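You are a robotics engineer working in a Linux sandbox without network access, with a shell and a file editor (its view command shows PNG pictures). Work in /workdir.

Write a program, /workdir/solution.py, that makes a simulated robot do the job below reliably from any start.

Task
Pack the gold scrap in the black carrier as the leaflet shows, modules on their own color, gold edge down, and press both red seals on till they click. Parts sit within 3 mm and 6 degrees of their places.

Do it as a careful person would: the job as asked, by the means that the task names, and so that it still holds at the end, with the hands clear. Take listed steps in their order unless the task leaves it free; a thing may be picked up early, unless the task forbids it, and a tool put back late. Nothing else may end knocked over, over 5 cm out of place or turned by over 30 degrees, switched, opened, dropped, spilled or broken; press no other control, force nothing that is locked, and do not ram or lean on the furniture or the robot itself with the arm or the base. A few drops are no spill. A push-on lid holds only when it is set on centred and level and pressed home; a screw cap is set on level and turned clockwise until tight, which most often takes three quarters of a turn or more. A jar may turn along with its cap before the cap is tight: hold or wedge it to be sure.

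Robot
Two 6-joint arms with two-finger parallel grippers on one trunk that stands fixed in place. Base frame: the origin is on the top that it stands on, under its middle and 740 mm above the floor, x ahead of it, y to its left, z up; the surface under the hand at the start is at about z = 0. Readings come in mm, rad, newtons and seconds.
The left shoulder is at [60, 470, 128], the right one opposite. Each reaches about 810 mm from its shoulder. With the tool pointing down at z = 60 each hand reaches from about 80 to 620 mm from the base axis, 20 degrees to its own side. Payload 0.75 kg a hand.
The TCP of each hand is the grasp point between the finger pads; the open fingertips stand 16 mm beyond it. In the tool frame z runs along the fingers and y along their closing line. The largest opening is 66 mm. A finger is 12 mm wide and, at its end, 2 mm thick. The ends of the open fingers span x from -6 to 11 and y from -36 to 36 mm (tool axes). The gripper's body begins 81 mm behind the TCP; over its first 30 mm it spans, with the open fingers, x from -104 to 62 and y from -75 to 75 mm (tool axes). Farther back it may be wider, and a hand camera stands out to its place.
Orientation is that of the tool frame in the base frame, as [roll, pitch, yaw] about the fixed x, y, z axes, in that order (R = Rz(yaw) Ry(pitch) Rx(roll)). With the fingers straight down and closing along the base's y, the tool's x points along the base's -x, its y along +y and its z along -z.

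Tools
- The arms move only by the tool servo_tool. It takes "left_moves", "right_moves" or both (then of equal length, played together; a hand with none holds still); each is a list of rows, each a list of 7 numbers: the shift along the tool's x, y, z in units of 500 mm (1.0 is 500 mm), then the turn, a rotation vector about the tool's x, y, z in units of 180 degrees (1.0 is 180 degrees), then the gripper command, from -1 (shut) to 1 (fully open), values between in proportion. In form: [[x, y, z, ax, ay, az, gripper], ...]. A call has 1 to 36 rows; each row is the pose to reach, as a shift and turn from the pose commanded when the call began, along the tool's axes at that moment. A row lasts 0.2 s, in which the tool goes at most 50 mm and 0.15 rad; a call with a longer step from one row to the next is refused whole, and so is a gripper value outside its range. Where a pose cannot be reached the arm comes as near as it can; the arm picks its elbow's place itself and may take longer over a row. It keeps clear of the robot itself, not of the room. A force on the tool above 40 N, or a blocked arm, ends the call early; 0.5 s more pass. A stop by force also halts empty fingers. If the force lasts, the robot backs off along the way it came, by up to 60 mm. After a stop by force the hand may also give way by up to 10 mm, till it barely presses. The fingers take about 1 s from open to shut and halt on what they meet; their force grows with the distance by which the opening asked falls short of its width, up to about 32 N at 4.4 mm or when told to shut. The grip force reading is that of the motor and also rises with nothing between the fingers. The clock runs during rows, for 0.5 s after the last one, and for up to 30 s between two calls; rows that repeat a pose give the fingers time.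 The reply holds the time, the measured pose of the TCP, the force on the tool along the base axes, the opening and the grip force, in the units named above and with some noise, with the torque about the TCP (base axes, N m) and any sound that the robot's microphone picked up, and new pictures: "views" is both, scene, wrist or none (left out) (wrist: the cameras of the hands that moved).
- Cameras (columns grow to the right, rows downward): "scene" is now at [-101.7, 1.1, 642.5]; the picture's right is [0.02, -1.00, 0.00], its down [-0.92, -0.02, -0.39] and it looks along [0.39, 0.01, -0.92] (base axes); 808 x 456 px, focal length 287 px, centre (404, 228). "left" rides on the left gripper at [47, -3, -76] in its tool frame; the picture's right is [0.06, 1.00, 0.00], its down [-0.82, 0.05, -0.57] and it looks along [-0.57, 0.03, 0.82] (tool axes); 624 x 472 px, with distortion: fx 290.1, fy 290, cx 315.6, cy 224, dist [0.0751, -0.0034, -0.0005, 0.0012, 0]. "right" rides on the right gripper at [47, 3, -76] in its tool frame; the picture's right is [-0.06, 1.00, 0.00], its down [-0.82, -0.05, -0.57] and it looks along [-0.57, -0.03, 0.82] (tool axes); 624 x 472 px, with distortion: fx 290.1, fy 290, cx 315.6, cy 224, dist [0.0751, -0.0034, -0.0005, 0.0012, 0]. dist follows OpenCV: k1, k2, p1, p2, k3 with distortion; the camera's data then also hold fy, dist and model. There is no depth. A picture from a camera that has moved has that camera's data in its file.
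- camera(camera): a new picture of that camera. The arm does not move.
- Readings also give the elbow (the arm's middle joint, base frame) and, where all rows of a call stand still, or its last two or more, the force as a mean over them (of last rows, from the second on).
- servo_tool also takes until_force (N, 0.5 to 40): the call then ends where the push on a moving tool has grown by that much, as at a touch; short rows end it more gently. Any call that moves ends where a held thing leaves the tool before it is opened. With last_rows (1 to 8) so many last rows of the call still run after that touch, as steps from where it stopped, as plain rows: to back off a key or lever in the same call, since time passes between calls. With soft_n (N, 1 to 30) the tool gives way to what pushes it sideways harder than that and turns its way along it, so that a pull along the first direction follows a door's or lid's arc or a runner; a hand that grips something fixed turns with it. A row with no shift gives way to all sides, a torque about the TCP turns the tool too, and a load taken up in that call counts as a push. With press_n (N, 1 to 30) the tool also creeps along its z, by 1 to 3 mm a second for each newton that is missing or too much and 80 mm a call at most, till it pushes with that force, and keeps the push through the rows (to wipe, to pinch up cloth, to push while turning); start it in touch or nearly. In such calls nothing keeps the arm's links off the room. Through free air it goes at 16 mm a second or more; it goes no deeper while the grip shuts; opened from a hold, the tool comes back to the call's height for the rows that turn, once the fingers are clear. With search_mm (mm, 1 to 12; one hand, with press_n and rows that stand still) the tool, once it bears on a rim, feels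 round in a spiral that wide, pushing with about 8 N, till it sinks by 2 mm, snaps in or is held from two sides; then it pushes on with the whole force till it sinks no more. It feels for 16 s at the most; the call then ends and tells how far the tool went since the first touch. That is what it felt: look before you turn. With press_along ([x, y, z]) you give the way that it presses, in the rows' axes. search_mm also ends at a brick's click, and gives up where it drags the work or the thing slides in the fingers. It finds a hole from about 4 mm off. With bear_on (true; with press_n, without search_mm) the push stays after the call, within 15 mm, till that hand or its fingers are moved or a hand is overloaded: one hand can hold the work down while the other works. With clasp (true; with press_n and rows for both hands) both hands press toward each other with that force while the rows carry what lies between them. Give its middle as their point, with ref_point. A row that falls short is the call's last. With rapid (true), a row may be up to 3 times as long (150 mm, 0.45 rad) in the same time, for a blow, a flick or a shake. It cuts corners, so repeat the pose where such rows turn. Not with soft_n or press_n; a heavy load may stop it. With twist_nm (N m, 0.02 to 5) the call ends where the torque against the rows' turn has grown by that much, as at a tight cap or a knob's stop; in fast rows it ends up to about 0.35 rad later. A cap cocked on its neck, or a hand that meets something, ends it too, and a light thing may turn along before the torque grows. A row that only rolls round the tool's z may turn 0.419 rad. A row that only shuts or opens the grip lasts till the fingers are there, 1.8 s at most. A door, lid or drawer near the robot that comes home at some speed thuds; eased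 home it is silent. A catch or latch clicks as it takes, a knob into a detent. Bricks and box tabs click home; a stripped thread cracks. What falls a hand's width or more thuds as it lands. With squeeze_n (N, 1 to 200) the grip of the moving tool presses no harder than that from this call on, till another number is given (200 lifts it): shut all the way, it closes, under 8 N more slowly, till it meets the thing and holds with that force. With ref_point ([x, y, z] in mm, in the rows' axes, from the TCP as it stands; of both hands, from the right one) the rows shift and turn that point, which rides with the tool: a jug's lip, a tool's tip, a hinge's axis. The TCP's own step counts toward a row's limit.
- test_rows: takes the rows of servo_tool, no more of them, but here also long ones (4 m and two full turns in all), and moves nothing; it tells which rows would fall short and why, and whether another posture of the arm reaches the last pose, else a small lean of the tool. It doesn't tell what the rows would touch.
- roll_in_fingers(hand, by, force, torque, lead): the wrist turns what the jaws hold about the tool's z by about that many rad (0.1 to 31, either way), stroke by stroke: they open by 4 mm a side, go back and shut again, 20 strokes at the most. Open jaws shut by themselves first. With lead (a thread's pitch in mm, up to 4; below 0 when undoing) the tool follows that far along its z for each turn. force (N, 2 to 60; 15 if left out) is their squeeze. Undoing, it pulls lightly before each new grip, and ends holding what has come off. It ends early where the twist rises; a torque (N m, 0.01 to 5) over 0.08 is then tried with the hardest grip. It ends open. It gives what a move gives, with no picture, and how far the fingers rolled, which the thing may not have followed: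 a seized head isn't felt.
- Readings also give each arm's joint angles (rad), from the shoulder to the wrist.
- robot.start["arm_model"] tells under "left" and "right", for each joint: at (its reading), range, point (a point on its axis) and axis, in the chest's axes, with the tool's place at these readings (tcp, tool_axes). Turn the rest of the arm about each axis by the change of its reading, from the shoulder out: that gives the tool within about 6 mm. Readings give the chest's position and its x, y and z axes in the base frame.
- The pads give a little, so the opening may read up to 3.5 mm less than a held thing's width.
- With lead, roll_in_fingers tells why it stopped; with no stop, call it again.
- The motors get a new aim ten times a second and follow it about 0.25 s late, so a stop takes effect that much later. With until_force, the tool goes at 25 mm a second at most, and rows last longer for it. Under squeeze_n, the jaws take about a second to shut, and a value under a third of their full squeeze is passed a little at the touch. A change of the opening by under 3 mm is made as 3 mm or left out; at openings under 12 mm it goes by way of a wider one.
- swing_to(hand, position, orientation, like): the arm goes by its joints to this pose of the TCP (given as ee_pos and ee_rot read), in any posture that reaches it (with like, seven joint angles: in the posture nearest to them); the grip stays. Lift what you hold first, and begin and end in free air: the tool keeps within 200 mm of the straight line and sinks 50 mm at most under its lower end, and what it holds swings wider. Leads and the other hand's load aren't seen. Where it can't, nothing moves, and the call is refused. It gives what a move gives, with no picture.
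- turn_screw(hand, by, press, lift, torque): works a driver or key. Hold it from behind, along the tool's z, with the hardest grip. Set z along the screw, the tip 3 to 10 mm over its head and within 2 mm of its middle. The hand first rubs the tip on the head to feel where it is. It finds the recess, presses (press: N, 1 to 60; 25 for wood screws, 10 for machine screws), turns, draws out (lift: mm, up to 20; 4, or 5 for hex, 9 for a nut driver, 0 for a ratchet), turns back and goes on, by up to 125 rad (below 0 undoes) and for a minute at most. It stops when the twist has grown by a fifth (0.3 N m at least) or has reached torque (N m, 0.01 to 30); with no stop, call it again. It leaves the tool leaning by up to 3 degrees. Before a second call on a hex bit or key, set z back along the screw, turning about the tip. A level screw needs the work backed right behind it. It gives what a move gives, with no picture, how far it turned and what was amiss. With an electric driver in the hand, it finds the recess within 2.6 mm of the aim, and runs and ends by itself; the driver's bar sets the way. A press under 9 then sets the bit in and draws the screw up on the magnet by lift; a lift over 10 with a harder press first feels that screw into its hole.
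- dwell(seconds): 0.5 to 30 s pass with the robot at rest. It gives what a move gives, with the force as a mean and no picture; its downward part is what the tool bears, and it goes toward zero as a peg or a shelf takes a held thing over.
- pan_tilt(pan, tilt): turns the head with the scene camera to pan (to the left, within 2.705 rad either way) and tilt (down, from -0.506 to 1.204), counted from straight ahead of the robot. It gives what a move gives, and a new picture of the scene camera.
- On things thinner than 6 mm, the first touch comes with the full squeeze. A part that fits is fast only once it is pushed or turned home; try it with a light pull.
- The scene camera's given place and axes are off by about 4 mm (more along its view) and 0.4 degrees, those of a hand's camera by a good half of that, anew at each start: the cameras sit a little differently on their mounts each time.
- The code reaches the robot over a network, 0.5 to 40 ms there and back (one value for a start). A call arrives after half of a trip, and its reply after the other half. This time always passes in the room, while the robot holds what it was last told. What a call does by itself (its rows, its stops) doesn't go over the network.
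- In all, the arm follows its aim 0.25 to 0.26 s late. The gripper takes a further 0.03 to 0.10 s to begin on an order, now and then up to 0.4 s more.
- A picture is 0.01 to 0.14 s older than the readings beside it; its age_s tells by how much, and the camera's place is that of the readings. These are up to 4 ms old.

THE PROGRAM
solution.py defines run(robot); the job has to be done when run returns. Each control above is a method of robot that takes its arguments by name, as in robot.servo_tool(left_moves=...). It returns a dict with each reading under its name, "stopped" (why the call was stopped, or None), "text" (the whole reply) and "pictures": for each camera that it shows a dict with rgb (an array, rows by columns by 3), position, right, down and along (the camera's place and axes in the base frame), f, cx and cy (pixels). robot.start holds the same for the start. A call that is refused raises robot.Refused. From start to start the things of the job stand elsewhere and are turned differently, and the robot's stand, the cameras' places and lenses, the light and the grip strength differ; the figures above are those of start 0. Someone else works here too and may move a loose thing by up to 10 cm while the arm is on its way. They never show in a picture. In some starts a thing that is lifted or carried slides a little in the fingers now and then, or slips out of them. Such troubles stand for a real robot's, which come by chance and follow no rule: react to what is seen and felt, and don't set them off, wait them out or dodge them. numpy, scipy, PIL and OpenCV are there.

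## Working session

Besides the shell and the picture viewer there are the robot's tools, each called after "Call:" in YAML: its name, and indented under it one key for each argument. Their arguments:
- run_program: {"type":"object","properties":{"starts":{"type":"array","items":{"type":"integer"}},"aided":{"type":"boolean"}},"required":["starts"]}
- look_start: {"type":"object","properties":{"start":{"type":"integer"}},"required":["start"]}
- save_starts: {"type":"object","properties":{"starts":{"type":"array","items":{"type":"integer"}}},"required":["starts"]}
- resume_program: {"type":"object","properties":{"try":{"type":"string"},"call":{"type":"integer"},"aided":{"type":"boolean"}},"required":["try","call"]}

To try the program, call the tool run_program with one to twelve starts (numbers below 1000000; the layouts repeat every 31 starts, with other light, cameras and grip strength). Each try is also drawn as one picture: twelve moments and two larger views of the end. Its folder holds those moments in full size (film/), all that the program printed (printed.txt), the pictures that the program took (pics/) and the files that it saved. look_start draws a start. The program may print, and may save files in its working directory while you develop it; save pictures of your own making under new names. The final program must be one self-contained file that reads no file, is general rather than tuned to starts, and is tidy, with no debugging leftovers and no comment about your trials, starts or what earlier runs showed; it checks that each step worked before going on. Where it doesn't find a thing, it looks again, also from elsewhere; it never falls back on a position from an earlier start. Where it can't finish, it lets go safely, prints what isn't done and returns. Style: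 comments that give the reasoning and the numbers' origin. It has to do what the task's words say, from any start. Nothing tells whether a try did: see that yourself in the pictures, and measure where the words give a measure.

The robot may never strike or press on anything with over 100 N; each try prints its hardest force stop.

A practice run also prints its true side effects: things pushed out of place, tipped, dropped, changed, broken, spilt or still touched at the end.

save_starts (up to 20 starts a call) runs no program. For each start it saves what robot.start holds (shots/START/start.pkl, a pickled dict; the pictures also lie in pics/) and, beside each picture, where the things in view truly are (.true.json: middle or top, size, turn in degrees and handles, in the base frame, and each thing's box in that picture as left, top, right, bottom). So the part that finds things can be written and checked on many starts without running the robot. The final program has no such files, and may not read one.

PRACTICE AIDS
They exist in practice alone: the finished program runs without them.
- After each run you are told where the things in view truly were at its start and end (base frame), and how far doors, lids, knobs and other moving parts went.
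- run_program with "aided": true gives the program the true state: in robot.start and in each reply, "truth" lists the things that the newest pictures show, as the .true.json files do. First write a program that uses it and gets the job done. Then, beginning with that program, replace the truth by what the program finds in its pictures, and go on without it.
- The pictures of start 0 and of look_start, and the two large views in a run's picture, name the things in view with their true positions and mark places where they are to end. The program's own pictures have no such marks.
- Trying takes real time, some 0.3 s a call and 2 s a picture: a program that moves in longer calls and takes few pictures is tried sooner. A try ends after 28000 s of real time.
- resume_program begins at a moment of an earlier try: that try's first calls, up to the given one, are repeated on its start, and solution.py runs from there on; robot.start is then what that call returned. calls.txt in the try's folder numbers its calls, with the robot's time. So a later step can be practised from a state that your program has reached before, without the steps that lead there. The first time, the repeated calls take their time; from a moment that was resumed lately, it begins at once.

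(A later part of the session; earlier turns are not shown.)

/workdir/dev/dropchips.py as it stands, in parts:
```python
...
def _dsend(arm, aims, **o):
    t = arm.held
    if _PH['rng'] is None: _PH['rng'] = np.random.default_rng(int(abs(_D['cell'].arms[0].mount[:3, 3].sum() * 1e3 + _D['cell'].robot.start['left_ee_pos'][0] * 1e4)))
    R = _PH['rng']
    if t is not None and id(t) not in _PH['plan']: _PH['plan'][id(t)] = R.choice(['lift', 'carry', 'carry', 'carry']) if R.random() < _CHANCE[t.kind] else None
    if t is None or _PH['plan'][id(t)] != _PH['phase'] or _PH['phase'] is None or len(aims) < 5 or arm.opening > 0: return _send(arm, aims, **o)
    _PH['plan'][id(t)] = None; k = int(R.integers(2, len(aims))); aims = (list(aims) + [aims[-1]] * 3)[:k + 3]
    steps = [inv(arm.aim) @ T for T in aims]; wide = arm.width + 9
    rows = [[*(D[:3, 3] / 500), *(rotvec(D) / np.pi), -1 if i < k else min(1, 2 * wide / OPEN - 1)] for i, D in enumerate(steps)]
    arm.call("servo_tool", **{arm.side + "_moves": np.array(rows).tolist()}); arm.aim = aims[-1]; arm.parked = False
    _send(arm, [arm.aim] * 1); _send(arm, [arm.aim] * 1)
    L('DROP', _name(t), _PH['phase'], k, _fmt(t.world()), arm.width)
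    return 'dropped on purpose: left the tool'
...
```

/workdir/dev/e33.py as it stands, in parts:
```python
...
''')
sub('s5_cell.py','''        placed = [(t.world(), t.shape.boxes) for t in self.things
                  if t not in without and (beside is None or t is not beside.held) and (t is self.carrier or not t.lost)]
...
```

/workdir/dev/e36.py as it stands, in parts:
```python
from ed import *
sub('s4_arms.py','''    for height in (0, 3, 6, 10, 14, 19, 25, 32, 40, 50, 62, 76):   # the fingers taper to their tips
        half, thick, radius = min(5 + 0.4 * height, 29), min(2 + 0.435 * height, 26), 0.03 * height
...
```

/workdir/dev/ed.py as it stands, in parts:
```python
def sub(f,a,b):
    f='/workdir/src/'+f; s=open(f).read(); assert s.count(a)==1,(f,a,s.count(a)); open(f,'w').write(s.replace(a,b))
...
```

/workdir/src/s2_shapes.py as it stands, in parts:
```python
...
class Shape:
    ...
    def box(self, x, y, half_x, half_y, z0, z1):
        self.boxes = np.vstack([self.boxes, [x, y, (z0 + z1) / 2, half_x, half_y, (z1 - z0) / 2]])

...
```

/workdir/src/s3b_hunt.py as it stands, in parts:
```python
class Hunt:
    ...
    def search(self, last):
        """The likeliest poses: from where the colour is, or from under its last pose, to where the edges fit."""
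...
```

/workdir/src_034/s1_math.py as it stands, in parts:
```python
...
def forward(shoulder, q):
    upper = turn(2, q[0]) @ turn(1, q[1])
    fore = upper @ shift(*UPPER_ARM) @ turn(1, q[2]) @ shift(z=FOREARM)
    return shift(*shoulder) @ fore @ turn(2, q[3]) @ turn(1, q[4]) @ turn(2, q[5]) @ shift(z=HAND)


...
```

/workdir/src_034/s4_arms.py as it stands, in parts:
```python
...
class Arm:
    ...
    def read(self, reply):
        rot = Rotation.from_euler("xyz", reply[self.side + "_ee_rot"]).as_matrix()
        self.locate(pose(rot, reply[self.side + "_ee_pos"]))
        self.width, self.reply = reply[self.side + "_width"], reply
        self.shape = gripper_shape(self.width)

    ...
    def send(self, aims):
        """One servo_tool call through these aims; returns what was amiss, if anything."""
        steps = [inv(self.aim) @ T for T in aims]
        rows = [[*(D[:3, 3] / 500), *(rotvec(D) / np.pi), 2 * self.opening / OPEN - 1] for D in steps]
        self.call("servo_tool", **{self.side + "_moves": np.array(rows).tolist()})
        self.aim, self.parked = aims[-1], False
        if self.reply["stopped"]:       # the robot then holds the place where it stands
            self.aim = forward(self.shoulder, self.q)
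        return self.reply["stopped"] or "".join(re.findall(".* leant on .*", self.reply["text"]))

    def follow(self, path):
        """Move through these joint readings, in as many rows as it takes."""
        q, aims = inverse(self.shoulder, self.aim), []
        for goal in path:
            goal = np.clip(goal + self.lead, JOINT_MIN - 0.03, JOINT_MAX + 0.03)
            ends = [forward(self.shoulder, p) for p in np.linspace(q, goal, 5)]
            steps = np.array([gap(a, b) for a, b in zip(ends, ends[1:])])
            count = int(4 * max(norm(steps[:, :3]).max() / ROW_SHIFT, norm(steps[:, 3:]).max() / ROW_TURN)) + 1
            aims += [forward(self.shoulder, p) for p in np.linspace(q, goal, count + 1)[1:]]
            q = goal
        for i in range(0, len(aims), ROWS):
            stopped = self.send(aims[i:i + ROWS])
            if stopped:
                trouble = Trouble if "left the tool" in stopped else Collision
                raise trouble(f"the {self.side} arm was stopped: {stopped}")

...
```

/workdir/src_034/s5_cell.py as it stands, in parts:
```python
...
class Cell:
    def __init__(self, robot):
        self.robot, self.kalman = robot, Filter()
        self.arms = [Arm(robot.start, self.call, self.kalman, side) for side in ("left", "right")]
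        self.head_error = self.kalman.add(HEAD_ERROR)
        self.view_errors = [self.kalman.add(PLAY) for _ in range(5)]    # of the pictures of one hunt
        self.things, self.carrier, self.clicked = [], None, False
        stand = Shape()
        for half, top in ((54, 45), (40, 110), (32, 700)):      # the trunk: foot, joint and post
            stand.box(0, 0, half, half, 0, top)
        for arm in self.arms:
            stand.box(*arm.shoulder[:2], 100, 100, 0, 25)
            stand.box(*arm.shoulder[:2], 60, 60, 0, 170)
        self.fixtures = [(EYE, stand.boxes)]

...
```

```bash
cd /workdir/dev && cat ed.py && cat > e39.py <<'EOF'
from ed import *
sub('s5_cell.py','''            stand.box(*arm.shoulder[:2], 60, 60, 0, 170)
''','''            for halves in ((92, 40), (70, 70), (40, 92)):       # the robot keeps a hand up to 100 mm off a shoulder
                stand.box(*arm.shoulder[:2], *halves, 0, 200)
''')
sub('s4_arms.py','''        if self.reply["stopped"]:       # the robot then holds the place where it stands
            self.aim = forward(self.shoulder, self.q)
        return self.reply["stopped"] or "".join(re.findall(".* leant on .*", self.reply["text"]))
''','''        ended = self.reply["stopped"] or "".join(re.findall(".* out of reach.*", self.reply["text"]))
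        if ended:       # the robot then holds the place where it stands
            self.aim = forward(self.shoulder, self.q)
        return ended or "".join(re.findall(".* leant on .*", self.reply["text"]))
''')
sub('s4_arms.py','''                trouble = Trouble if "left the tool" in stopped else Collision
''','''                trouble = Trouble if re.search("left the tool|out of reach", stopped) else Collision
''')
EOF
python3 e39.py
# make the practice hooks re-sync after a stop, as the program does
python3 - <<'EOF'
for f in ('drop.py','dropchips.py'):
    s=open(f).read()
    s=s.replace("arm.aim = aims[-1]; arm.parked = False","arm.aim = forward(arm.shoulder, arm.q) if arm.reply['stopped'] else aims[-1]; arm.parked = False")
    open(f,'w').write(s)
EOF
cd ..; cat src/s2_shapes.py
```

```text
def sub(f,a,b):
    f='/workdir/src/'+f; s=open(f).read(); assert s.count(a)==1,(f,a,s.count(a)); open(f,'w').write(s.replace(a,b))
def between(f,a,b,new):
    f='/workdir/src/'+f; s=open(f).read(); i=s.index(a); j=s.index(b,i) if b else len(s); open(f,'w').write(s[:i]+new+s[j:])
# ----------------------------------------------------------------------------
# What the things look like (sizes measured in close-up pictures)
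# ----------------------------------------------------------------------------
# A tint weighs log(R), log(G), log(B) so that it falls across a thing's edge, from inside to
# outside.  Weights that sum to zero do not respond to shading or to shadows.
DARK = np.array([-1, -1, -1]) / 3
LIGHT = -DARK
GREEN = np.array([-0.8, 1.0, -0.2])
BLUE = np.array([-0.8, -0.2, 1.0])
PURPLE = np.array([0.8, -1.4, 0.6])
GOLD = np.array([0.7, 0.3, -1.0])
GREY = np.array([-0.5, 0.2, 0.9])
PINK = np.array([0.8, -1.0, 0.2])
RED = np.array([1.0, -1.0, 0.0])
WHITE = np.array([-0.4, 0.0, 1.2])


def rectangle(x, y, half_x, half_y):
    return np.array([x, y]) + np.array([[1, -1], [1, 1], [-1, 1], [-1, -1]]) * [half_x, half_y]


def circle(x, y, radius, sides=24):
    a = 2 * np.pi * np.arange(sides) / sides
    return np.array([x, y]) + radius / np.cos(np.pi / sides) ** 0.5 * np.c_[np.cos(a), np.sin(a)]


def rounded(z0, z1, radius, bottom=True):
    """The (inset, height) profile of a side whose edges are rounded off."""
    a = np.linspace(0, np.pi / 2, 4)
    low = [(radius * (1 - s), z0 + radius * (1 - c)) for s, c in zip(np.sin(a), np.cos(a))]
    high = [(radius * (1 - c), z1 - radius * (1 - s)) for s, c in zip(np.sin(a), np.cos(a))]
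    return (low if bottom else [(0, z0)]) + high


def in_stance(rows, poses):
    """Which of these edge samples belong to the thing's look in each pose: it is upright within 45 degrees."""
    return np.multiply.outer(poses[..., 2, 2] - 0.7, rows[:, 19]) >= 0


class Shape:
    """Solid boxes, which hide and obstruct, and sample points along the edges that show."""

    def __init__(self, colour=None, anchor=(0, 0, 0), blob=0, extent=0, period=360, spread=0.1, contrast=0.3):
        # For searches: a patch of this colour, about blob wide, lies round the anchor.  The outline
        # reaches extent from there, repeats after period degrees and stands out by contrast.
        self.colour, self.anchor, self.blob, self.extent = colour, np.array(anchor, float), blob, extent
        self.period, self.spread, self.contrast = period, np.array([spread, spread, 0.3]), contrast
        self.boxes = np.zeros((0, 6))      # middle and half size
        self.samples = np.zeros((0, 20))   # point, tangent, both faces' normals, outward, tint, line, stance
        self.core, self.core_colours = self.anchor[None], [colour]      # points in its most telling part
        self.lines, self.stance = 0, 0     # edges of stance 1 show only on an upright thing, of -1 on a fallen one

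    def box(self, x, y, half_x, half_y, z0, z1):
        self.boxes = np.vstack([self.boxes, [x, y, (z0 + z1) / 2, half_x, half_y, (z1 - z0) / 2]])

    def edge(self, a, b, normal_1, normal_2, out, tint, step, frame=EYE):
        """An edge shows where just one of its two faces is turned to the camera."""
        a, b = np.array(a, float), np.array(b, float)
        count = max(1, int(round(norm(b - a) / step)))
        points = a + ((np.arange(count) + 1) / (count + 1))[:, None] * (b - a)
        axes = np.array([unit(b - a), normal_1, normal_2, unit(np.array(out, float))]) @ frame[:3, :3].T
        rest = np.tile(np.r_[axes.ravel(), tint, self.lines, self.stance], (count, 1))
        self.samples = np.vstack([self.samples, np.c_[apply(frame, points), rest]])

    def prism(self, corners, profile, tint, step=3.0, frame=EYE):
        """The outline of a convex body; with a profile of one point, of a flat patch."""
        profile = np.array(profile, float)
        rise = np.diff(profile, axis=0)
        slopes = np.vstack([[0, -1], unit(np.c_[rise[:, 1], rise[:, 0]]), [0, 1]])
        along = unit(np.roll(corners, -1, 0) - corners)
        sides = np.c_[along[:, 1], -along[:, 0]]
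        for i, side in enumerate(sides):
            a, b = corners[i], corners[(i + 1) % len(corners)]
            for (inset, z), below, above in zip(profile, slopes, slopes[1:]):
                n1, n2 = np.r_[side * below[0], below[1]], np.r_[side * above[0], above[1]]
                self.edge(np.r_[a - inset * side, z], np.r_[b - inset * side, z], n1, n2,
                          n1 + n2 + 1e-3 * np.r_[side, 0], tint, step, frame)
            if profile[-1, 1] - profile[0, 1] > 6 and (len(corners) > 4 or len(profile) == 2):
                n1, n2 = np.r_[sides[i - 1], 0], np.r_[side, 0]
                self.edge(np.r_[a, profile[0, 1]], np.r_[a, profile[-1, 1]], n1, n2, n1 + n2, tint, step, frame)
            self.lines += len(corners) == 4 or i % 6 == 5

    def patch(self, corners, z, tint, step=3.0, frame=EYE):
        self.prism(corners, [(0, z)], tint, step, frame)

    def surface(self, step=5.0):
        """Points all over the solid boxes, for clearance checks."""
        parts = []
        for box in self.boxes:
            axes = [np.linspace(-1, 1, int(np.ceil(2 * h / step)) + 1) for h in box[3:]]
            grid = np.stack(np.meshgrid(*axes), -1).reshape(-1, 3)
            parts.append(box[:3] + grid[abs(grid).max(1) == 1] * box[3:])
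        return np.vstack(parts)


# The carrier's frame: the origin under its middle, x toward the chips.
FLOOR = 8.0
SLOT_X = -100.0 + 20 * np.arange(6)     # three green stripes, then three blue ones
SLOT_TOP = 26.0
PAD_X = {"large chip": 48.0, "small chip": 99.0}
PAD_Y, PAD_TOP, GUIDE_TOP = 38.0, 13.45, 19.0
CHIP_HALF = {"large chip": 24.5, "small chip": 17.5}
BAR_X, HOLE_X, POST_TOP = -50.0, 63.0, 52.0
STUD_X, STUD_TOP, SEAL_SEAT = 152.0, 24.5, 13.2
MODULES = ("green module", "blue module")
MODULE_HALF, MODULE_HEIGHT, PITCH = 66.6, 30.0, 15.75    # its eight packages are PITCH apart
PINS, PLATE_TOP = 3.3, 7.1              # heights on a chip
BAR_HEIGHT, SEAL_HEIGHT, SEAL_RADIUS = 15.6, 17.0, 8.85
LID_TOP, HANDLE_TOP, TAB_TOP = 56.0, 74.0, 4.0
RACK_Y, RACK_FLOOR = -65.0 + 26 * np.arange(6), 8.0
PEDESTAL_TOP = 16.0                     # the chips wait on foam blocks
LEAFLET_LEAN = 30 * DEG
TABLE_X, TABLE_Y = (-80, 720), 720      # as far as either arm can work
TABLE_MIDDLE = np.array([320.0, 0, 0])


# Each shape's colour, used to seed searches, is (log R/G, log B/G, log brightness) less the table's.
def carrier_shape():
    s = Shape((-0.10, 0.21, -0.76), (0, 0, FLOOR), 250, 190, 360, 0.06)
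    s.box(0, 0, 168, 84, 0, FLOOR)
    s.prism(rectangle(0, 0, 168, 84), rounded(0, FLOOR, 2.0), DARK, 6)
    for i, x in enumerate(SLOT_X):
        s.patch(rectangle(x, 0, 6.05, 50), FLOOR, GREEN if i < 3 else BLUE, 4)
    for side in (-1, 1):
        s.box(BAR_X, side * 63.5, 62, 7.5, FLOOR, SLOT_TOP)
        s.box(BAR_X + side * HOLE_X, 0, 3, 3, FLOOR, POST_TOP)
        s.box(side * STUD_X, 0, 4, 4, FLOOR, STUD_TOP)
        for kind, tint in (("large chip", PURPLE), ("small chip", LIGHT)):
            x, half = PAD_X[kind], CHIP_HALF[kind]
            s.box(x, side * PAD_Y, half - 6, half - 6, FLOOR, PAD_TOP)
            s.patch(rectangle(x, side * PAD_Y, half - 6, half - 6), PAD_TOP, tint)
            for cx, cy in rectangle(x, side * PAD_Y, half - 1.25, half - 1.25):
                s.box(cx, cy, 4.75, 4.75, FLOOR, GUIDE_TOP)
    return s


def rack_shape():
    """The wooden rack with its modules in it."""
    s = Shape((0.05, -0.02, -0.7), (0, 0, RACK_FLOOR), 150, 105, 180, 0.1)
    s.box(0, 0, 72, 79, 0, RACK_FLOOR)
    s.prism(rectangle(0, 0, 72, 79), [(0, 0), (0, RACK_FLOOR)], DARK, 8)
    for side in (-1, 1):
        s.box(side * 55, 0, 6, 79, RACK_FLOOR, 20)
    for y in RACK_Y:
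        s.prism(rectangle(0, y, MODULE_HALF, 1.3), [(0, RACK_FLOOR), (0, RACK_FLOOR + MODULE_HEIGHT)], DARK, 8)
    return s


def module_shape(tint, colour):
    s = Shape(colour, (0, 0, MODULE_HEIGHT), 18, 67, 180, 0.22, 0.4)
    s.box(0, 0, MODULE_HALF, 0.65, 0, MODULE_HEIGHT)
    s.box(0, 0, MODULE_HALF - 6, 1.9, 8, 21)
    s.core = np.array([(x, 0, z) for x in np.linspace(-61, 61, 7) for z in (15, 26)])
    lit = (tint + LIGHT) / 2
    for end in (-1, 1):     # from above, only the rim's ends tell where along its length it is
        s.edge((end * MODULE_HALF, -0.6, MODULE_HEIGHT), (end * MODULE_HALF, 0.6, MODULE_HEIGHT),
               (-end * 0.5, 0, 0.87), (0, 0, 0), (end, 0, 0), tint, 0.4)
        s.lines += 1
    for side in (-1, 1):
        for end in (-1, 1):
            a, b = (0, side * 0.65, MODULE_HEIGHT), (end * MODULE_HALF, side * 0.65, MODULE_HEIGHT)
            s.edge(a, b, UP, (0, side, 0), (0, side, 0), tint, 4)
            s.edge(a, b, -UP, (0, side, 0), (0, side, 0), lit, 6)
            s.lines += 1

        def mark(start, end, depth, out, tint, step):
            # The glossy face mirrors its surroundings when seen more than 60 degrees off its normal.
            s.edge((start[0], side * depth, start[1]), (end[0], side * depth, end[1]),
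                   (0, side * 0.87, -0.5), (0, 0, 0), out, tint, step)

        for end in (-1, 1):
            mark((end * MODULE_HALF, 6), (end * MODULE_HALF, MODULE_HEIGHT), 0, (end, 0, 0), tint, 3)
            s.lines += 1
        mark((-64, 5.1), (64, 5.1), 0.7, UP, GOLD, 6)
        s.lines += 1
        for x in PITCH * np.arange(-3.5, 4):    # the black packages
            mark((x - 5.5, 21), (x + 5.5, 21), 0.65, -UP, lit, 11)
            mark((x - 5.5, 8), (x - 5.5, 21), 1.3, (1, 0, 0), lit, 13)
            mark((x + 5.5, 8), (x + 5.5, 21), 1.3, (-1, 0, 0), lit, 13)
        s.lines += 1
    return s


def chip_shape(half, tint, profile, unlit):
    """A ceramic plate with a gold cap on top and a block of gold pins below.  Faces that are not
    turned up to the lamps look nearly black."""
    s = Shape((0.13, -0.29, -0.40), (0, 0, 8), half, 1.4 * half, 90, 0.08, 0.2)
    s.box(0, 0, half, half, PINS, PLATE_TOP)
    s.box(0, 0, half - 2, half - 2, 0, PINS)
    s.prism(rectangle(0, 0, 0.547 * half, 0.547 * half), [(0, PLATE_TOP), (0, 8)], GOLD, 2.5)
    s.stance = 1
    s.prism(rectangle(0, 0, half, half), profile, tint)
    s.stance = -1
    s.patch(rectangle(0, 0, half, half), PLATE_TOP, unlit)
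    s.patch(rectangle(0, 0, half - 2, half - 2), 0, GOLD + LIGHT / 2)
    s.core = np.c_[np.vstack([[0, 0], rectangle(0, 0, 0.4 * half, 0.4 * half)]), np.full(5, 6)]
    s.core_colours += [(0.09, -0.26, 0.05), (-0.08, -0.12, 0.5)]        # gold mirrors the lamps, up to a white glint
    return s


def bar_shape():
    s = Shape((0.52, 0.34, -0.40), (0, 0, BAR_HEIGHT), 100, 70, 180, 0.2)
    s.box(0, 0, 70, 7.9, 0, BAR_HEIGHT)
    s.prism(rectangle(0, 0, 70, 7.9), [(0, 0), (0, BAR_HEIGHT)], PINK)
    s.core = np.linspace((-66, 0, 8), (66, 0, 8), 9)
    for side in (-1, 1):
        s.patch(circle(side * HOLE_X, 0, 3.75, 12), BAR_HEIGHT, DARK)
    return s


def lid_shape(tabs):
    """The handle, the clear shell's top edges and the black tabs, which do not show against the carrier."""
    s = Shape((-0.04, 0.10, -0.35), (0, 0, LID_TOP), 170, 170, 180, 0.05)
    s.box(0, 0, 130, 76, 0, LID_TOP)
    s.box(0, 0, 35, 9, LID_TOP, HANDLE_TOP)
    s.prism(rectangle(0, 0, 34.7, 8.9), rounded(LID_TOP - 1.5, HANDLE_TOP, 3.0), DARK)
    s.core, s.core_colours = np.linspace((-30, 0, 65), (30, 0, 65), 5), [(-0.10, 0.20, -0.9)]
    corners = np.c_[rectangle(0, 0, 126.7, 75.4), np.full(4, LID_TOP - 0.3)]
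    for a, b in zip(corners, np.roll(corners, 1, 0)):
        side = unit((a + b) * (1, 1, 0))
        s.edge(a, b, side, UP, side + UP, DARK, 14)
        s.lines += 1
    for side in (-1, 1):
        s.box(side * 148, 0, 18, 16, 0, TAB_TOP)
        if tabs:
            s.prism(rectangle(side * 148, 0, 18, 16.1), [(0, 0), (0, TAB_TOP)], DARK)
    return s


def seal_shape():
    """A cap as high as it is wide: only the groove under its top tells which way it lies."""
    s = Shape((1.13, 0.07, -0.74), (0, 0, 0.7 * SEAL_HEIGHT), 20, 15, 1, 0.3, 0.7)
    s.box(0, 0, SEAL_RADIUS - 1, SEAL_RADIUS - 1, 0, SEAL_HEIGHT)
    rim = circle(0, 0, SEAL_RADIUS)
    s.prism(rim, [(0, 0), (0, SEAL_HEIGHT - 0.7), (0.7, SEAL_HEIGHT)], RED, 2.5)
    for a, b in zip(rim, np.roll(rim, -1, 0)):
        s.edge(np.r_[a, 12.9], np.r_[b, 12.9], np.r_[unit(a + b), 0], (0, 0, 0), UP, LIGHT, 2.5)
    s.lines += 1
    bore = circle(0, 0, 4.2, 12)
    for a, b in zip(bore, np.roll(bore, -1, 0)):
        s.edge(np.r_[a, 0], np.r_[b, 0], -UP, (0, 0, 0), np.r_[a + b, 0], DARK, 2)
    s.core = np.array([(0, 0, 4), (0, 0, 13)])
    return s


def leaflet_shape():
    """A board that leans back; the origin is the middle of its front edge on the table."""
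    s = Shape((-0.06, 0.13, 0.06), (15, 0, 30), 400, 230, 150, 0.05, 0.15)
    for z in range(0, 265, 15):
        front = (z + 5) * np.tan(LEAFLET_LEAN)
        s.box((front + 195) / 2, 0, (195 - front) / 2, 211, z, z + 15)
    face = turn(1, LEAFLET_LEAN - np.pi / 2)
    for side in (-1, 1):
        s.edge((0, side * 210, 0), (160, side * 210, 0), (0, 0, 1), (0, 0, -1), (0, side, 0), WHITE, 5, face)
        s.lines += 1
    s.edge((0, -210, 0), (0, 210, 0), (0, 0, 1), (0, 0, -1), (-1, 0, 0), WHITE, 10, face)
    return s


# One finger's outline as the hand camera sees it, in the tool frame with y from the finger's pad.
FINGER = np.array([[18.29, 24.11, -34.79], [7.95, 2.0, 16.0], [7.95, -0.05, 16.0], [-1.7, -0.1, 16.0],
                   [-28.52, 7.43, -57.33]])
TIP = np.array([3.0, 0, 16])            # the middle between the fingertips
OPEN = 66.0


def fingers_shape():
    """The open fingers' sharp edges: they tell how the hand camera really sits on its mount."""
    s = Shape()
    for side in (-1, 1):
        for a, b, out in (((16.8, 20.96, -27.5), (8.77, 3.72, 12.5), (1, 0, 1)),
                          ((7.9, -0.01, 16.0), (2.6, -0.08, 15.95), (0, -1, 0)),
                          ((-3.64, 0.46, 10.5), (-25.95, 6.71, -50.3), (0, -1, 0))):
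            a, b = (np.array([a, b]) + (0, OPEN / 2, 0)) * (1, side, 1)
            s.edge(a, b, (0, 0, 1), (0, 0, -1), np.multiply(out, (1, side, 1)), DARK, norm(b - a) / 20)
            s.lines += 1
    return s


SHAPES = {"carrier": carrier_shape(),
          "green module": module_shape(GREEN, (-0.55, -0.20, -0.9)),
          "blue module": module_shape(BLUE, (-0.35, 0.55, -0.8)),
          "large chip": chip_shape(CHIP_HALF["large chip"], PURPLE, [(0, PINS), (0, PLATE_TOP)], PURPLE + DARK),
          "small chip": chip_shape(CHIP_HALF["small chip"], GREY, [(0, PLATE_TOP)], DARK + GREY / 4),
          "bar": bar_shape(), "lid": lid_shape(True), "lid over carrier": lid_shape(False), "seal": seal_shape(),
          "rack": rack_shape(), "leaflet": leaflet_shape(), "fingers": fingers_shape()}
```

```bash
cd /workdir; cat src/s3_vision.py
```

```text
# ----------------------------------------------------------------------------
# Estimation
# ----------------------------------------------------------------------------
# Standard deviations of a pose: x, y, z, then turns about x, y, z.
RESTING = np.array([6, 6, 0.2, 0.001, 0.001, 0.08])     # on a level support, place roughly known
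LEVEL = np.array([8, 8, 8, 0.005, 0.005, 0.08])         # the same at an unknown height
ASKEW = np.array([2, 2, 2, 0.1, 0.1, 0.1])              # found by a search in several pictures
PUSHED = np.array([6, 6, 0, 0, 0, 0.08])                # added when a thing may have been moved
FIXED = np.full(6, 1e-4)
CHANCE = 0.3        # so much of a wrong outline meets edges by chance; what is hidden counts as much


class Filter:
    """One Gaussian over all unknowns, which come in blocks of six."""

    def __init__(self, like=None):
        self.x, self.P = (like.x.copy(), like.P.copy()) if like else (np.zeros(0), np.zeros((0, 0)))

    def add(self, sigma):
        block = np.arange(6) + len(self.x)
        self.x, self.P = np.pad(self.x, (0, 6)), np.pad(self.P, (0, 6))
        self.loosen(block, sigma)
        return block

    def loosen(self, block, sigma):
        """Add doubt: six deviations, or rows that each give one direction."""
        rows = np.diag(sigma) if np.ndim(sigma) == 1 else sigma
        self.P[np.ix_(block, block)] += rows.T @ rows

    def forget(self, block, sigma, keep=0.0):
        self.x[block] *= keep
        self.P[block] *= keep
        self.P[:, block] *= keep
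        self.loosen(block, np.multiply(sigma, np.sqrt(1 - keep ** 2)))

    def accept(self, fit):
        prior = self.P[np.ix_(fit.active, fit.active)]
        gain = np.linalg.solve(prior, self.P[fit.active]).T
        self.x = self.x + gain @ (fit.x - self.x)[fit.active]
        self.P = self.P - gain @ (prior - fit.covariance) @ gain.T
        self.P = (self.P + self.P.T) / 2


class Thing:
    """Something with a shape, on the table or riding on a parent (an arm or the carrier)."""

    def __init__(self, kalman, kind, T, sigma=RESTING, parent=None):
        self.kalman, self.kind, self.shape = kalman, kind, SHAPES[kind]
        self.block = kalman.add(sigma)
        self.base, self.parent = T, parent
        self.packed = self.lost = False
        self.shunned = []       # (arm, tool pose) of the attempts to take or seat it that have failed

    def put(self, T, sigma, parent=None):
        self.base, self.parent = T, parent
        self.kalman.forget(self.block, sigma)

    def local(self, x=None):
        return nudged(self.base, (self.kalman.x if x is None else x)[self.block])

    def world(self, x=None):
        return self.local(x) if self.parent is None else self.parent.world(x) @ self.local(x)

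    def centre(self, x=None):
        return apply(self.world(x), self.shape.boxes[0, :3])

    def unknowns(self):
        return self.block if self.parent is None else np.r_[self.block, self.parent.unknowns()]


def twins(thing, others):
    """Those of the others that could be taken for the thing by their colour."""
    return [t for t in others if t.shape.colour == thing.shape.colour]


def bodies(things):
    return [(t.world(), t.shape.boxes[0]) for t in things]


def hidden(points, eye, boxes, grow):
    """Which points have one of the boxes between them and the eye."""
    ray = eye - points
    ray[abs(ray) < 1e-9] = 1e-9
    half = boxes[:, 3:] + grow
    a = (boxes[:, :3] - half - points[:, None]) / ray[:, None]
    b = (boxes[:, :3] + half - points[:, None]) / ray[:, None]
    enter, leave = np.minimum(a, b).max(2), np.maximum(a, b).min(2)
    return ((enter < leave) & (leave * norm(ray)[:, None] > 3) & (enter < 1)).any(1)


def camera_pose(picture):
    axes = np.array([picture["right"], picture["down"], picture["along"]]).T
    return pose(Rotation.from_matrix(axes).as_matrix(), picture["position"])


class View:
    """A picture, the camera's pose as a function of the unknowns, and the hands that may be in the way."""

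    def __init__(self, picture, placed, unknowns, hands=()):
        self.hands = list(hands)
        self.rgb = picture["rgb"].astype(np.float32)
        self.focal = np.array([picture["f"], picture.get("fy", picture["f"])])
        self.centre = np.array([picture["cx"], picture["cy"]])
        self.dist = picture.get("dist", np.zeros(5))
        self.world, self.unknowns = placed, unknowns
        self.free = np.ones(self.rgb.shape[:2], np.uint8)

    def project(self, points):
        xy = points[..., :2] / np.maximum(points[..., 2:], 1)
        x, y = xy[..., 0], xy[..., 1]
        k1, k2, p1, p2 = self.dist[:4]
        r = np.minimum(x * x + y * y, 6)
        skew = np.stack([2 * p1 * x * y + p2 * (r + 2 * x * x), p1 * (r + 2 * y * y) + 2 * p2 * x * y], -1)
        return (xy * (1 + k1 * r + k2 * r * r)[..., None] + skew) * self.focal + self.centre

    def sample(self, image, uv, border=cv2.BORDER_REPLICATE):
        count = uv.size // 2        # laid out in rows of 512, since remap limits a table's sides
        table = np.resize(np.clip(uv, -1e4, 1e4).astype(np.float32), (count // 512 + 1, 512, 2))
        values = cv2.remap(image, table, None, cv2.INTER_LINEAR, borderMode=border)
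        return values.reshape(-1, *image.shape[2:])[:count].reshape(uv.shape[:-1] + image.shape[2:])

    @functools.lru_cache(12)
    def logs(self, blur):
        return np.log(cv2.GaussianBlur(self.rgb, (0, 0), blur) + 8)

    def mask_fingers(self, mount, width):
        for side in (-1, 1):
            outline = np.vstack([np.linspace(a, b, 12) for a, b in zip(FINGER, FINGER[1:])])
            outline = np.vstack([[27, 60, -44], [27, 14, -44], outline])
            uv = self.project(apply(inv(mount), (outline + (0, width / 2, 0)) * (1, side, 1)))
            far = self.centre[0] + side * 700
            polygon = np.vstack([[far, uv[0, 1]], uv, [uv[-1, 0], 700], [far, 700]])
            cv2.fillPoly(self.free, [np.round(polygon).astype(np.int32)], 0)
        self.free = cv2.erode(self.free, np.ones((7, 7), np.uint8))

    def without(self, placed_boxes):
        """A copy in which these boxes are masked like the fingers."""
        view = copy.copy(self)
        view.free = self.free.copy()
        for T, box in placed_boxes:
            corners = apply(inv(self.world()) @ T, box[:3] + (box[3:] + 1) * CUBE)
            if corners[:, 2].min() > 20:
                cv2.fillConvexPoly(view.free, cv2.convexHull(np.round(self.project(corners)).astype(np.int32)), 0)
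        return view

    def outline(self, shape, X, others=(), masked=True):
        """The edge samples that should show at pose X in the camera's frame; pixels; outward normals."""
        rows = shape.samples[in_stance(shape.samples, self.world() @ X)]
        eye = inv(X)[:3, 3]
        back = eye - rows[:, :3]
        rows = rows[((rows[:, 6:9] * back).sum(1) > 0) != ((rows[:, 9:12] * back).sum(1) > 0)]
        points = apply(X, rows[:, :3])
        uv = self.project(points)
        size = np.array(self.free.shape[::-1])
        keep = (points[:, 2] > 20) & (uv > 3).all(1) & (uv < size - 4).all(1)
        if masked:
            pixel = np.clip(np.round(uv).astype(int), 0, size - 1)
            keep &= self.free[pixel[:, 1], pixel[:, 0]] > 0
        if keep.any() and len(shape.boxes):
            keep[keep] = ~hidden(rows[keep, :3], eye, shape.boxes, -0.4)
        for Y, boxes in others:
            if keep.any():
                keep[keep] = ~hidden(apply(inv(Y), points[keep]), inv(Y)[:3, 3], boxes, 0.6)
        rows, uv = rows[keep], uv[keep]
        along = unit(self.project(apply(X, rows[:, :3] + 0.05 * rows[:, 3:6])) - uv)
        normal = np.c_[along[:, 1], -along[:, 0]]
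        out = self.project(apply(X, rows[:, :3] + 0.05 * rows[:, 12:15])) - uv
        return rows, uv, normal * np.sign((out * normal).sum(1))[:, None]

    def edges(self, uv, normal, tint, reach):
        """How far along each normal the tint falls most, in pixels, and by how much it falls."""
        steps = np.arange(-reach - 4, reach + 4.1, 0.5)
        line = uv[:, None] + steps[:, None] * normal[:, None]
        along = np.c_[-normal[:, 1], normal[:, 0]][:, None]
        profile = sum(self.sample(self.rgb, line + d * along) for d in (-1.3, 0, 1.3)) / 3
        smooth = gaussian_filter1d(profile, 1.5, axis=1)
        level = (np.log(smooth + 8) * tint[:, None]).sum(2)
        fall = np.minimum(level[:, 5:-11] - level[:, 11:-5], 1.0) * (1 - 0.3 * (steps[8:-8] / reach) ** 2)
        i, k = np.arange(len(uv)), fall.argmax(1) + 8
        # The logarithm would pull a blurred edge to its darker side, so the fine place comes
        # from the plain colour difference between the two sides.
        contrast = smooth[i, k - 4] - smooth[i, k + 4]
        slope = -(gaussian_filter1d(profile, 1.6, axis=1, order=1) * contrast[:, None]).sum(2)
        near = k[:, None] + np.arange(-3, 4)
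        k = near[i, slope[i[:, None], near].argmax(1)]
        a, b, c = slope[i, k - 1], slope[i, k], slope[i, k + 1]
        fine = np.clip(0.5 * (a - c) / np.minimum(a - 2 * b + c, -1e-6), -1, 1)
        return steps[k] + 0.5 * fine, fall.max(1) * ((b >= a) & (b >= c))

    def table_colour(self):
        logs, valid, _ = self.from_above(TABLE_MIDDLE, 400, 8)
        logs = logs[valid] if valid.sum() > 50 else np.log(self.rgb[::8, ::8] + 8).reshape(-1, 3)
        colours = np.c_[logs[:, 0] - logs[:, 1], logs[:, 2] - logs[:, 1], logs.mean(1)]
        colours = colours[colours[:, 2] >= np.median(colours[:, 2])]    # the table is bright,
        colours = colours[colours[:, 1] <= np.median(colours[:, 1])]    # and yellower than paper or the lid
        return np.median(colours, 0)

    def likeness(self, logs, colour, spread):
        """From 0 to 1: how much these log colours are like the given one."""
        colours = np.stack([logs[..., 0] - logs[..., 1], logs[..., 2] - logs[..., 1], logs.mean(2)], -1)
        return np.exp(-0.5 * (((colours - self.table_colour() - colour) / spread) ** 2).sum(2))

    def from_above(self, middle, radius, cell):
        """The picture laid out on the level plane through middle: log colours, validity, points."""
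        span = np.arange(-int(radius / cell), int(radius / cell) + 1) * cell
        grid = middle + np.stack([*np.meshgrid(span, span), np.zeros((len(span),) * 2)], -1)
        points = apply(inv(self.world()), grid)
        uv = self.project(points)
        blur = 0.5 * cell * self.focal[0] / norm(middle - self.world()[:3, 3])
        colours = self.sample(cv2.GaussianBlur(self.rgb, (0, 0), max(blur, 0.5)), uv)
        valid = (self.sample(self.free, uv, cv2.BORDER_CONSTANT) > 0) & (points[..., 2] > 20)
        return np.log(colours + 8), valid, grid


class Fit:
    """The unknowns that best explain a thing's edges in a picture, given what was known before."""

    def __init__(self, kalman, view, thing, around, guess=None):
        self.view, self.thing, self.x = view, thing, kalman.x.copy()
        self.active = np.unique(np.r_[view.unknowns, thing.unknowns()])
        self.prior_x, self.covariance = kalman.x[self.active], kalman.P[np.ix_(self.active, self.active)]
        self.prior = np.linalg.inv(self.covariance)
        self.hits = self.share = self.evidence = self.expected = self.surprise = 0
        shape = thing.shape
        if thing.kind == "lid" and any(norm((t.centre() - thing.centre())[:2]) < 100
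                                       for t in around if t.kind == "carrier"):
            shape = SHAPES["lid over carrier"]
        if guess is not None:
            self.solve(*view.outline(shape, inv(view.world()) @ guess), 1000)
        # From a guess or from a wide search, edges are sought ever closer (in pixels).
        for reach in (None, 4, 3, 2, 2) if guess is None else (10, 7, 5, 4, 3, 2, 2):
            others = [(inv(view.world(self.x)) @ t.world(self.x), t.shape.boxes)
                      for t in around + view.hands if t is not thing]
            rows, uv, normal = view.outline(shape, self.relative(self.x), others, thing.kind != "fingers")
            self.expected = len(rows)
            if len(rows) < 6:
                return
            if reach is None:
                every = len(rows) // 130 + 1
                self.search(rows[::every], uv[::every], normal[::every], self.unclaimed(around))
                continue
            offset, fall = view.edges(uv, normal, rows[:, 15:18], reach)
            clear = fall > 0.06             # about three times the grain of a dim picture
            miss = self.solve(rows[clear], (uv + offset[:, None] * normal)[clear], normal[clear], reach)
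        hit = abs(miss) < 0.9
        self.hits = int(hit.sum())
        self.share = self.hits / (self.expected + 3)    # a mere scrap of outline counts less
        line = rows[:, 18].astype(int)                  # in the evidence, short and long lines weigh alike
        self.evidence = (np.minimum(fall, 0.3) / 0.3 / np.bincount(line)[line])[clear][hit].sum()
        self.evidence -= CHANCE * len(set(line))
        moved = self.x[self.active] - self.prior_x
        self.surprise = np.sqrt(moved @ self.prior @ moved)

    def unclaimed(self, around):
        """Where the picture's edges may be this thing's: not on the fingers, nor on the next module's rim."""
        free = self.view.free | (self.thing.kind == "fingers")
        for other in around:
            if other is not self.thing and other.kind in MODULES and self.thing.kind in MODULES:
                rim = np.linspace((-MODULE_HALF, 0, MODULE_HEIGHT), (MODULE_HALF, 0, MODULE_HEIGHT), 12)
                rim = apply(inv(self.view.world(self.x)) @ other.world(self.x), rim)
                cv2.polylines(free, [np.round(self.view.project(rim[rim[:, 2] > 20])).astype(np.int32)], False, 0, 7)
        return free

    def search(self, rows, uv, normal, free):
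        """Try poses all over the filter's doubt, breed from those that lie on edges, and keep the best."""
        chain, X = self.chain(), self.relative(self.x)
        doubt = chain @ self.covariance @ chain.T
        root = np.linalg.cholesky(doubt + 1e-14 * np.eye(6))
        pixels = self.misses(rows, uv, normal)[1] @ root        # how far one deviation moves each sample
        if norm(pixels).max() < 1:
            return
        line = rows[:, 18].astype(int)
        weight = np.bincount(line)[line] ** -0.5
        points, random = rows[:, :3] @ X[:3, :3].T, np.random.default_rng(0)
        tries = np.vstack([np.zeros(6), 1.4 * random.normal(size=(1500, 6))])
        for blur in (2.4, 1.6, 1.0, 0.7):
            d = tries @ root.T
            turned = np.einsum("nij,kj->nki", Rotation.from_rotvec(d[:, 3:]).as_matrix(), points)
            at = self.view.project(turned + (X[:3, 3] + d[:, :3])[:, None])
            logs, step = self.view.logs(blur), 1.5 * blur * normal
            fall = ((self.view.sample(logs, at - step) - self.view.sample(logs, at + step)) * rows[:, 15:18]).sum(2)
            merit = (np.clip(fall / 0.3, 0, 1) - CHANCE) * self.view.sample(free, at, cv2.BORDER_CONSTANT)
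            # Three deviations from the expected pose must be paid for with a tenth of the outline.
            score = merit @ weight / weight.sum() - (tries ** 2).sum(1) / 90
            best = tries[np.argsort(-score)[:20]]
            spread = np.linalg.cholesky(np.linalg.inv(4 * np.eye(6) + pixels.T @ pixels / len(rows) / (blur / 2) ** 2))
            tries = np.vstack([best, np.repeat(best, 25, 0) + random.normal(size=(500, 6)) @ spread.T])
        self.x[self.active] += self.covariance @ chain.T @ np.linalg.solve(doubt, root @ best[0])

    def relative(self, x):
        return inv(self.view.world(x)) @ self.thing.world(x)

    def chain(self):
        """How the thing's pose before the camera changes with each unknown."""
        X = self.relative(self.x)
        return np.array([gap(self.relative(self.x + d), X) for d in np.eye(len(self.x))[self.active] * 1e-5]).T * 1e5

    def misses(self, rows, uv, normal):
        """How far the model's edges lie beyond the found ones, and how that changes with the pose."""
        X = self.relative(self.x)
        points = apply(X, rows[:, :3])
        miss = ((self.view.project(points) - uv) * normal).sum(1)
        by_point = np.stack([((self.view.project(points + d) - uv) * normal).sum(1) - miss
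                             for d in np.eye(3) * 1e-3], 1) * 1e3
        return miss, np.c_[by_point, np.cross(points - X[:3, 3], by_point)]

    def solve(self, rows, uv, normal, reach):
        chain = self.chain()
        line = rows[:, 18].astype(int)
        # Grain is 0.3 px a sample; light and blur shift a whole line by some 0.25 px.
        variance = 0.3 ** 2 + 0.25 ** 2 * np.bincount(line, minlength=1)[line]
        for tighter in (1, 2, 3, 4):
            miss, jacobian = self.misses(rows, uv, normal)
            jacobian = jacobian @ chain
            weight = 1 / (1 + (miss * tighter / (1.5 * reach)) ** 2) ** 2 / variance
            self.covariance = np.linalg.inv(self.prior + jacobian.T @ (jacobian * weight[:, None]))
            self.x[self.active] -= self.covariance @ (self.prior @ (self.x[self.active] - self.prior_x)
                                                      + jacobian.T @ (weight * miss))
        return miss


def seeds(view, shape, height, around):
    """Where, on the level plane at this height, the shape's colour is densest; the best first."""
    cell = 2.0
    logs, valid, grid = view.from_above(TABLE_MIDDLE + height * UP, TABLE_Y, cell)
    valid &= (grid[..., 0] > TABLE_X[0]) & (grid[..., 0] < TABLE_X[1]) & (abs(grid[..., 1]) < TABLE_Y)
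    size = max(3, int(shape.blob / cell))
    density = cv2.GaussianBlur(view.likeness(logs, shape.colour, shape.spread) * valid, (0, 0), size / 3.5)
    peaks = (density == maximum_filter(density, size // 2 + 1)) & (density > 0.08)
    points = grid[peaks][np.argsort(-density[peaks])]
    eye = view.world()[:3, 3]
    for thing in around:
        back = inv(thing.world())
        points = points[~hidden(apply(back, points), apply(back, eye), thing.shape.boxes, -1.0)]
    return points


def match(view, shape, seed, turns, radius):
    """Slide the shape's outline, in each of these orientations, round a seed: best (score, pose)."""
    camera = view.world()
    eye = camera[:3, 3]
    cell = max(norm(seed - eye) / view.focal[0], shape.extent / 120, radius / 60)
    reach = int(radius / cell)
    logs, valid, _ = view.from_above(seed, radius + 1.7 * shape.extent + 8 * cell, cell)
    middle, levels, best = len(valid) // 2, {}, (0.0, shift(*seed) @ turns[0] @ shift(*-shape.anchor))

    def window(image, at):
        return image[at[1] - reach:at[1] + reach + 1, at[0] - reach:at[0] + reach + 1]

    def lay(points):
        return (eye + (points - eye) * ((seed[2] - eye[2]) / (points[:, 2] - eye[2]))[:, None] - seed)[:, :2] / cell

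    for rotation in turns:
        T = shift(*seed) @ rotation @ shift(*-shape.anchor)
        rows, _, _ = view.outline(shape, inv(camera) @ T, masked=False)
        rows = rows[::len(rows) // 120 + 1]
        at = lay(apply(T, rows[:, :3]))
        along = unit(lay(apply(T, rows[:, :3] + 0.05 * rows[:, 3:6])) - at)
        normal = np.c_[along[:, 1], -along[:, 0]]
        normal *= np.sign(((lay(apply(T, rows[:, :3] + 0.05 * rows[:, 12:15])) - at) * normal).sum(1))[:, None]
        ends = np.round(np.stack([at - 1.1 * normal, at + 1.8 * normal], 1)).astype(int) + middle
        score = np.zeros((2 * reach + 1,) * 2, np.float32)
        for (inner, outer), tint in zip(np.clip(ends, reach, 2 * middle - reach), rows[:, 15:18]):
            key = tint.tobytes()
            if key not in levels:
                levels[key] = np.where(valid, logs @ tint.astype(np.float32), np.nan) / shape.contrast
            fall = window(levels[key], inner) - window(levels[key], outer)
            score += np.fmin(np.fmax(fall, 0), 1)           # what the fingers hide counts nothing
        row, column = np.unravel_index(score.argmax(), score.shape)
        if score.max() / (len(rows) + 3) > best[0]:
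            best = (score.max() / (len(rows) + 3), shift((column - reach) * cell, (row - reach) * cell) @ T)
    return best


def align(view, shape, T, radius, span):
    """The best match within radius of pose T and span degrees about the upright: coarse, then fine."""
    step = min(15.0, 500 / shape.extent)                    # turns the outline's ends by about 9 mm
    for _ in range(2):
        angles = np.arange(-(span // step), span // step + 1) * step * DEG
        turns = [turn(2, a) @ pose(T[:3, :3]) for a in angles]
        score, T = match(view, shape, apply(T, shape.anchor), turns, radius)
        radius, span, step = 8 + 0.2 * radius, min(span, step), step / 3
    return score, T
```

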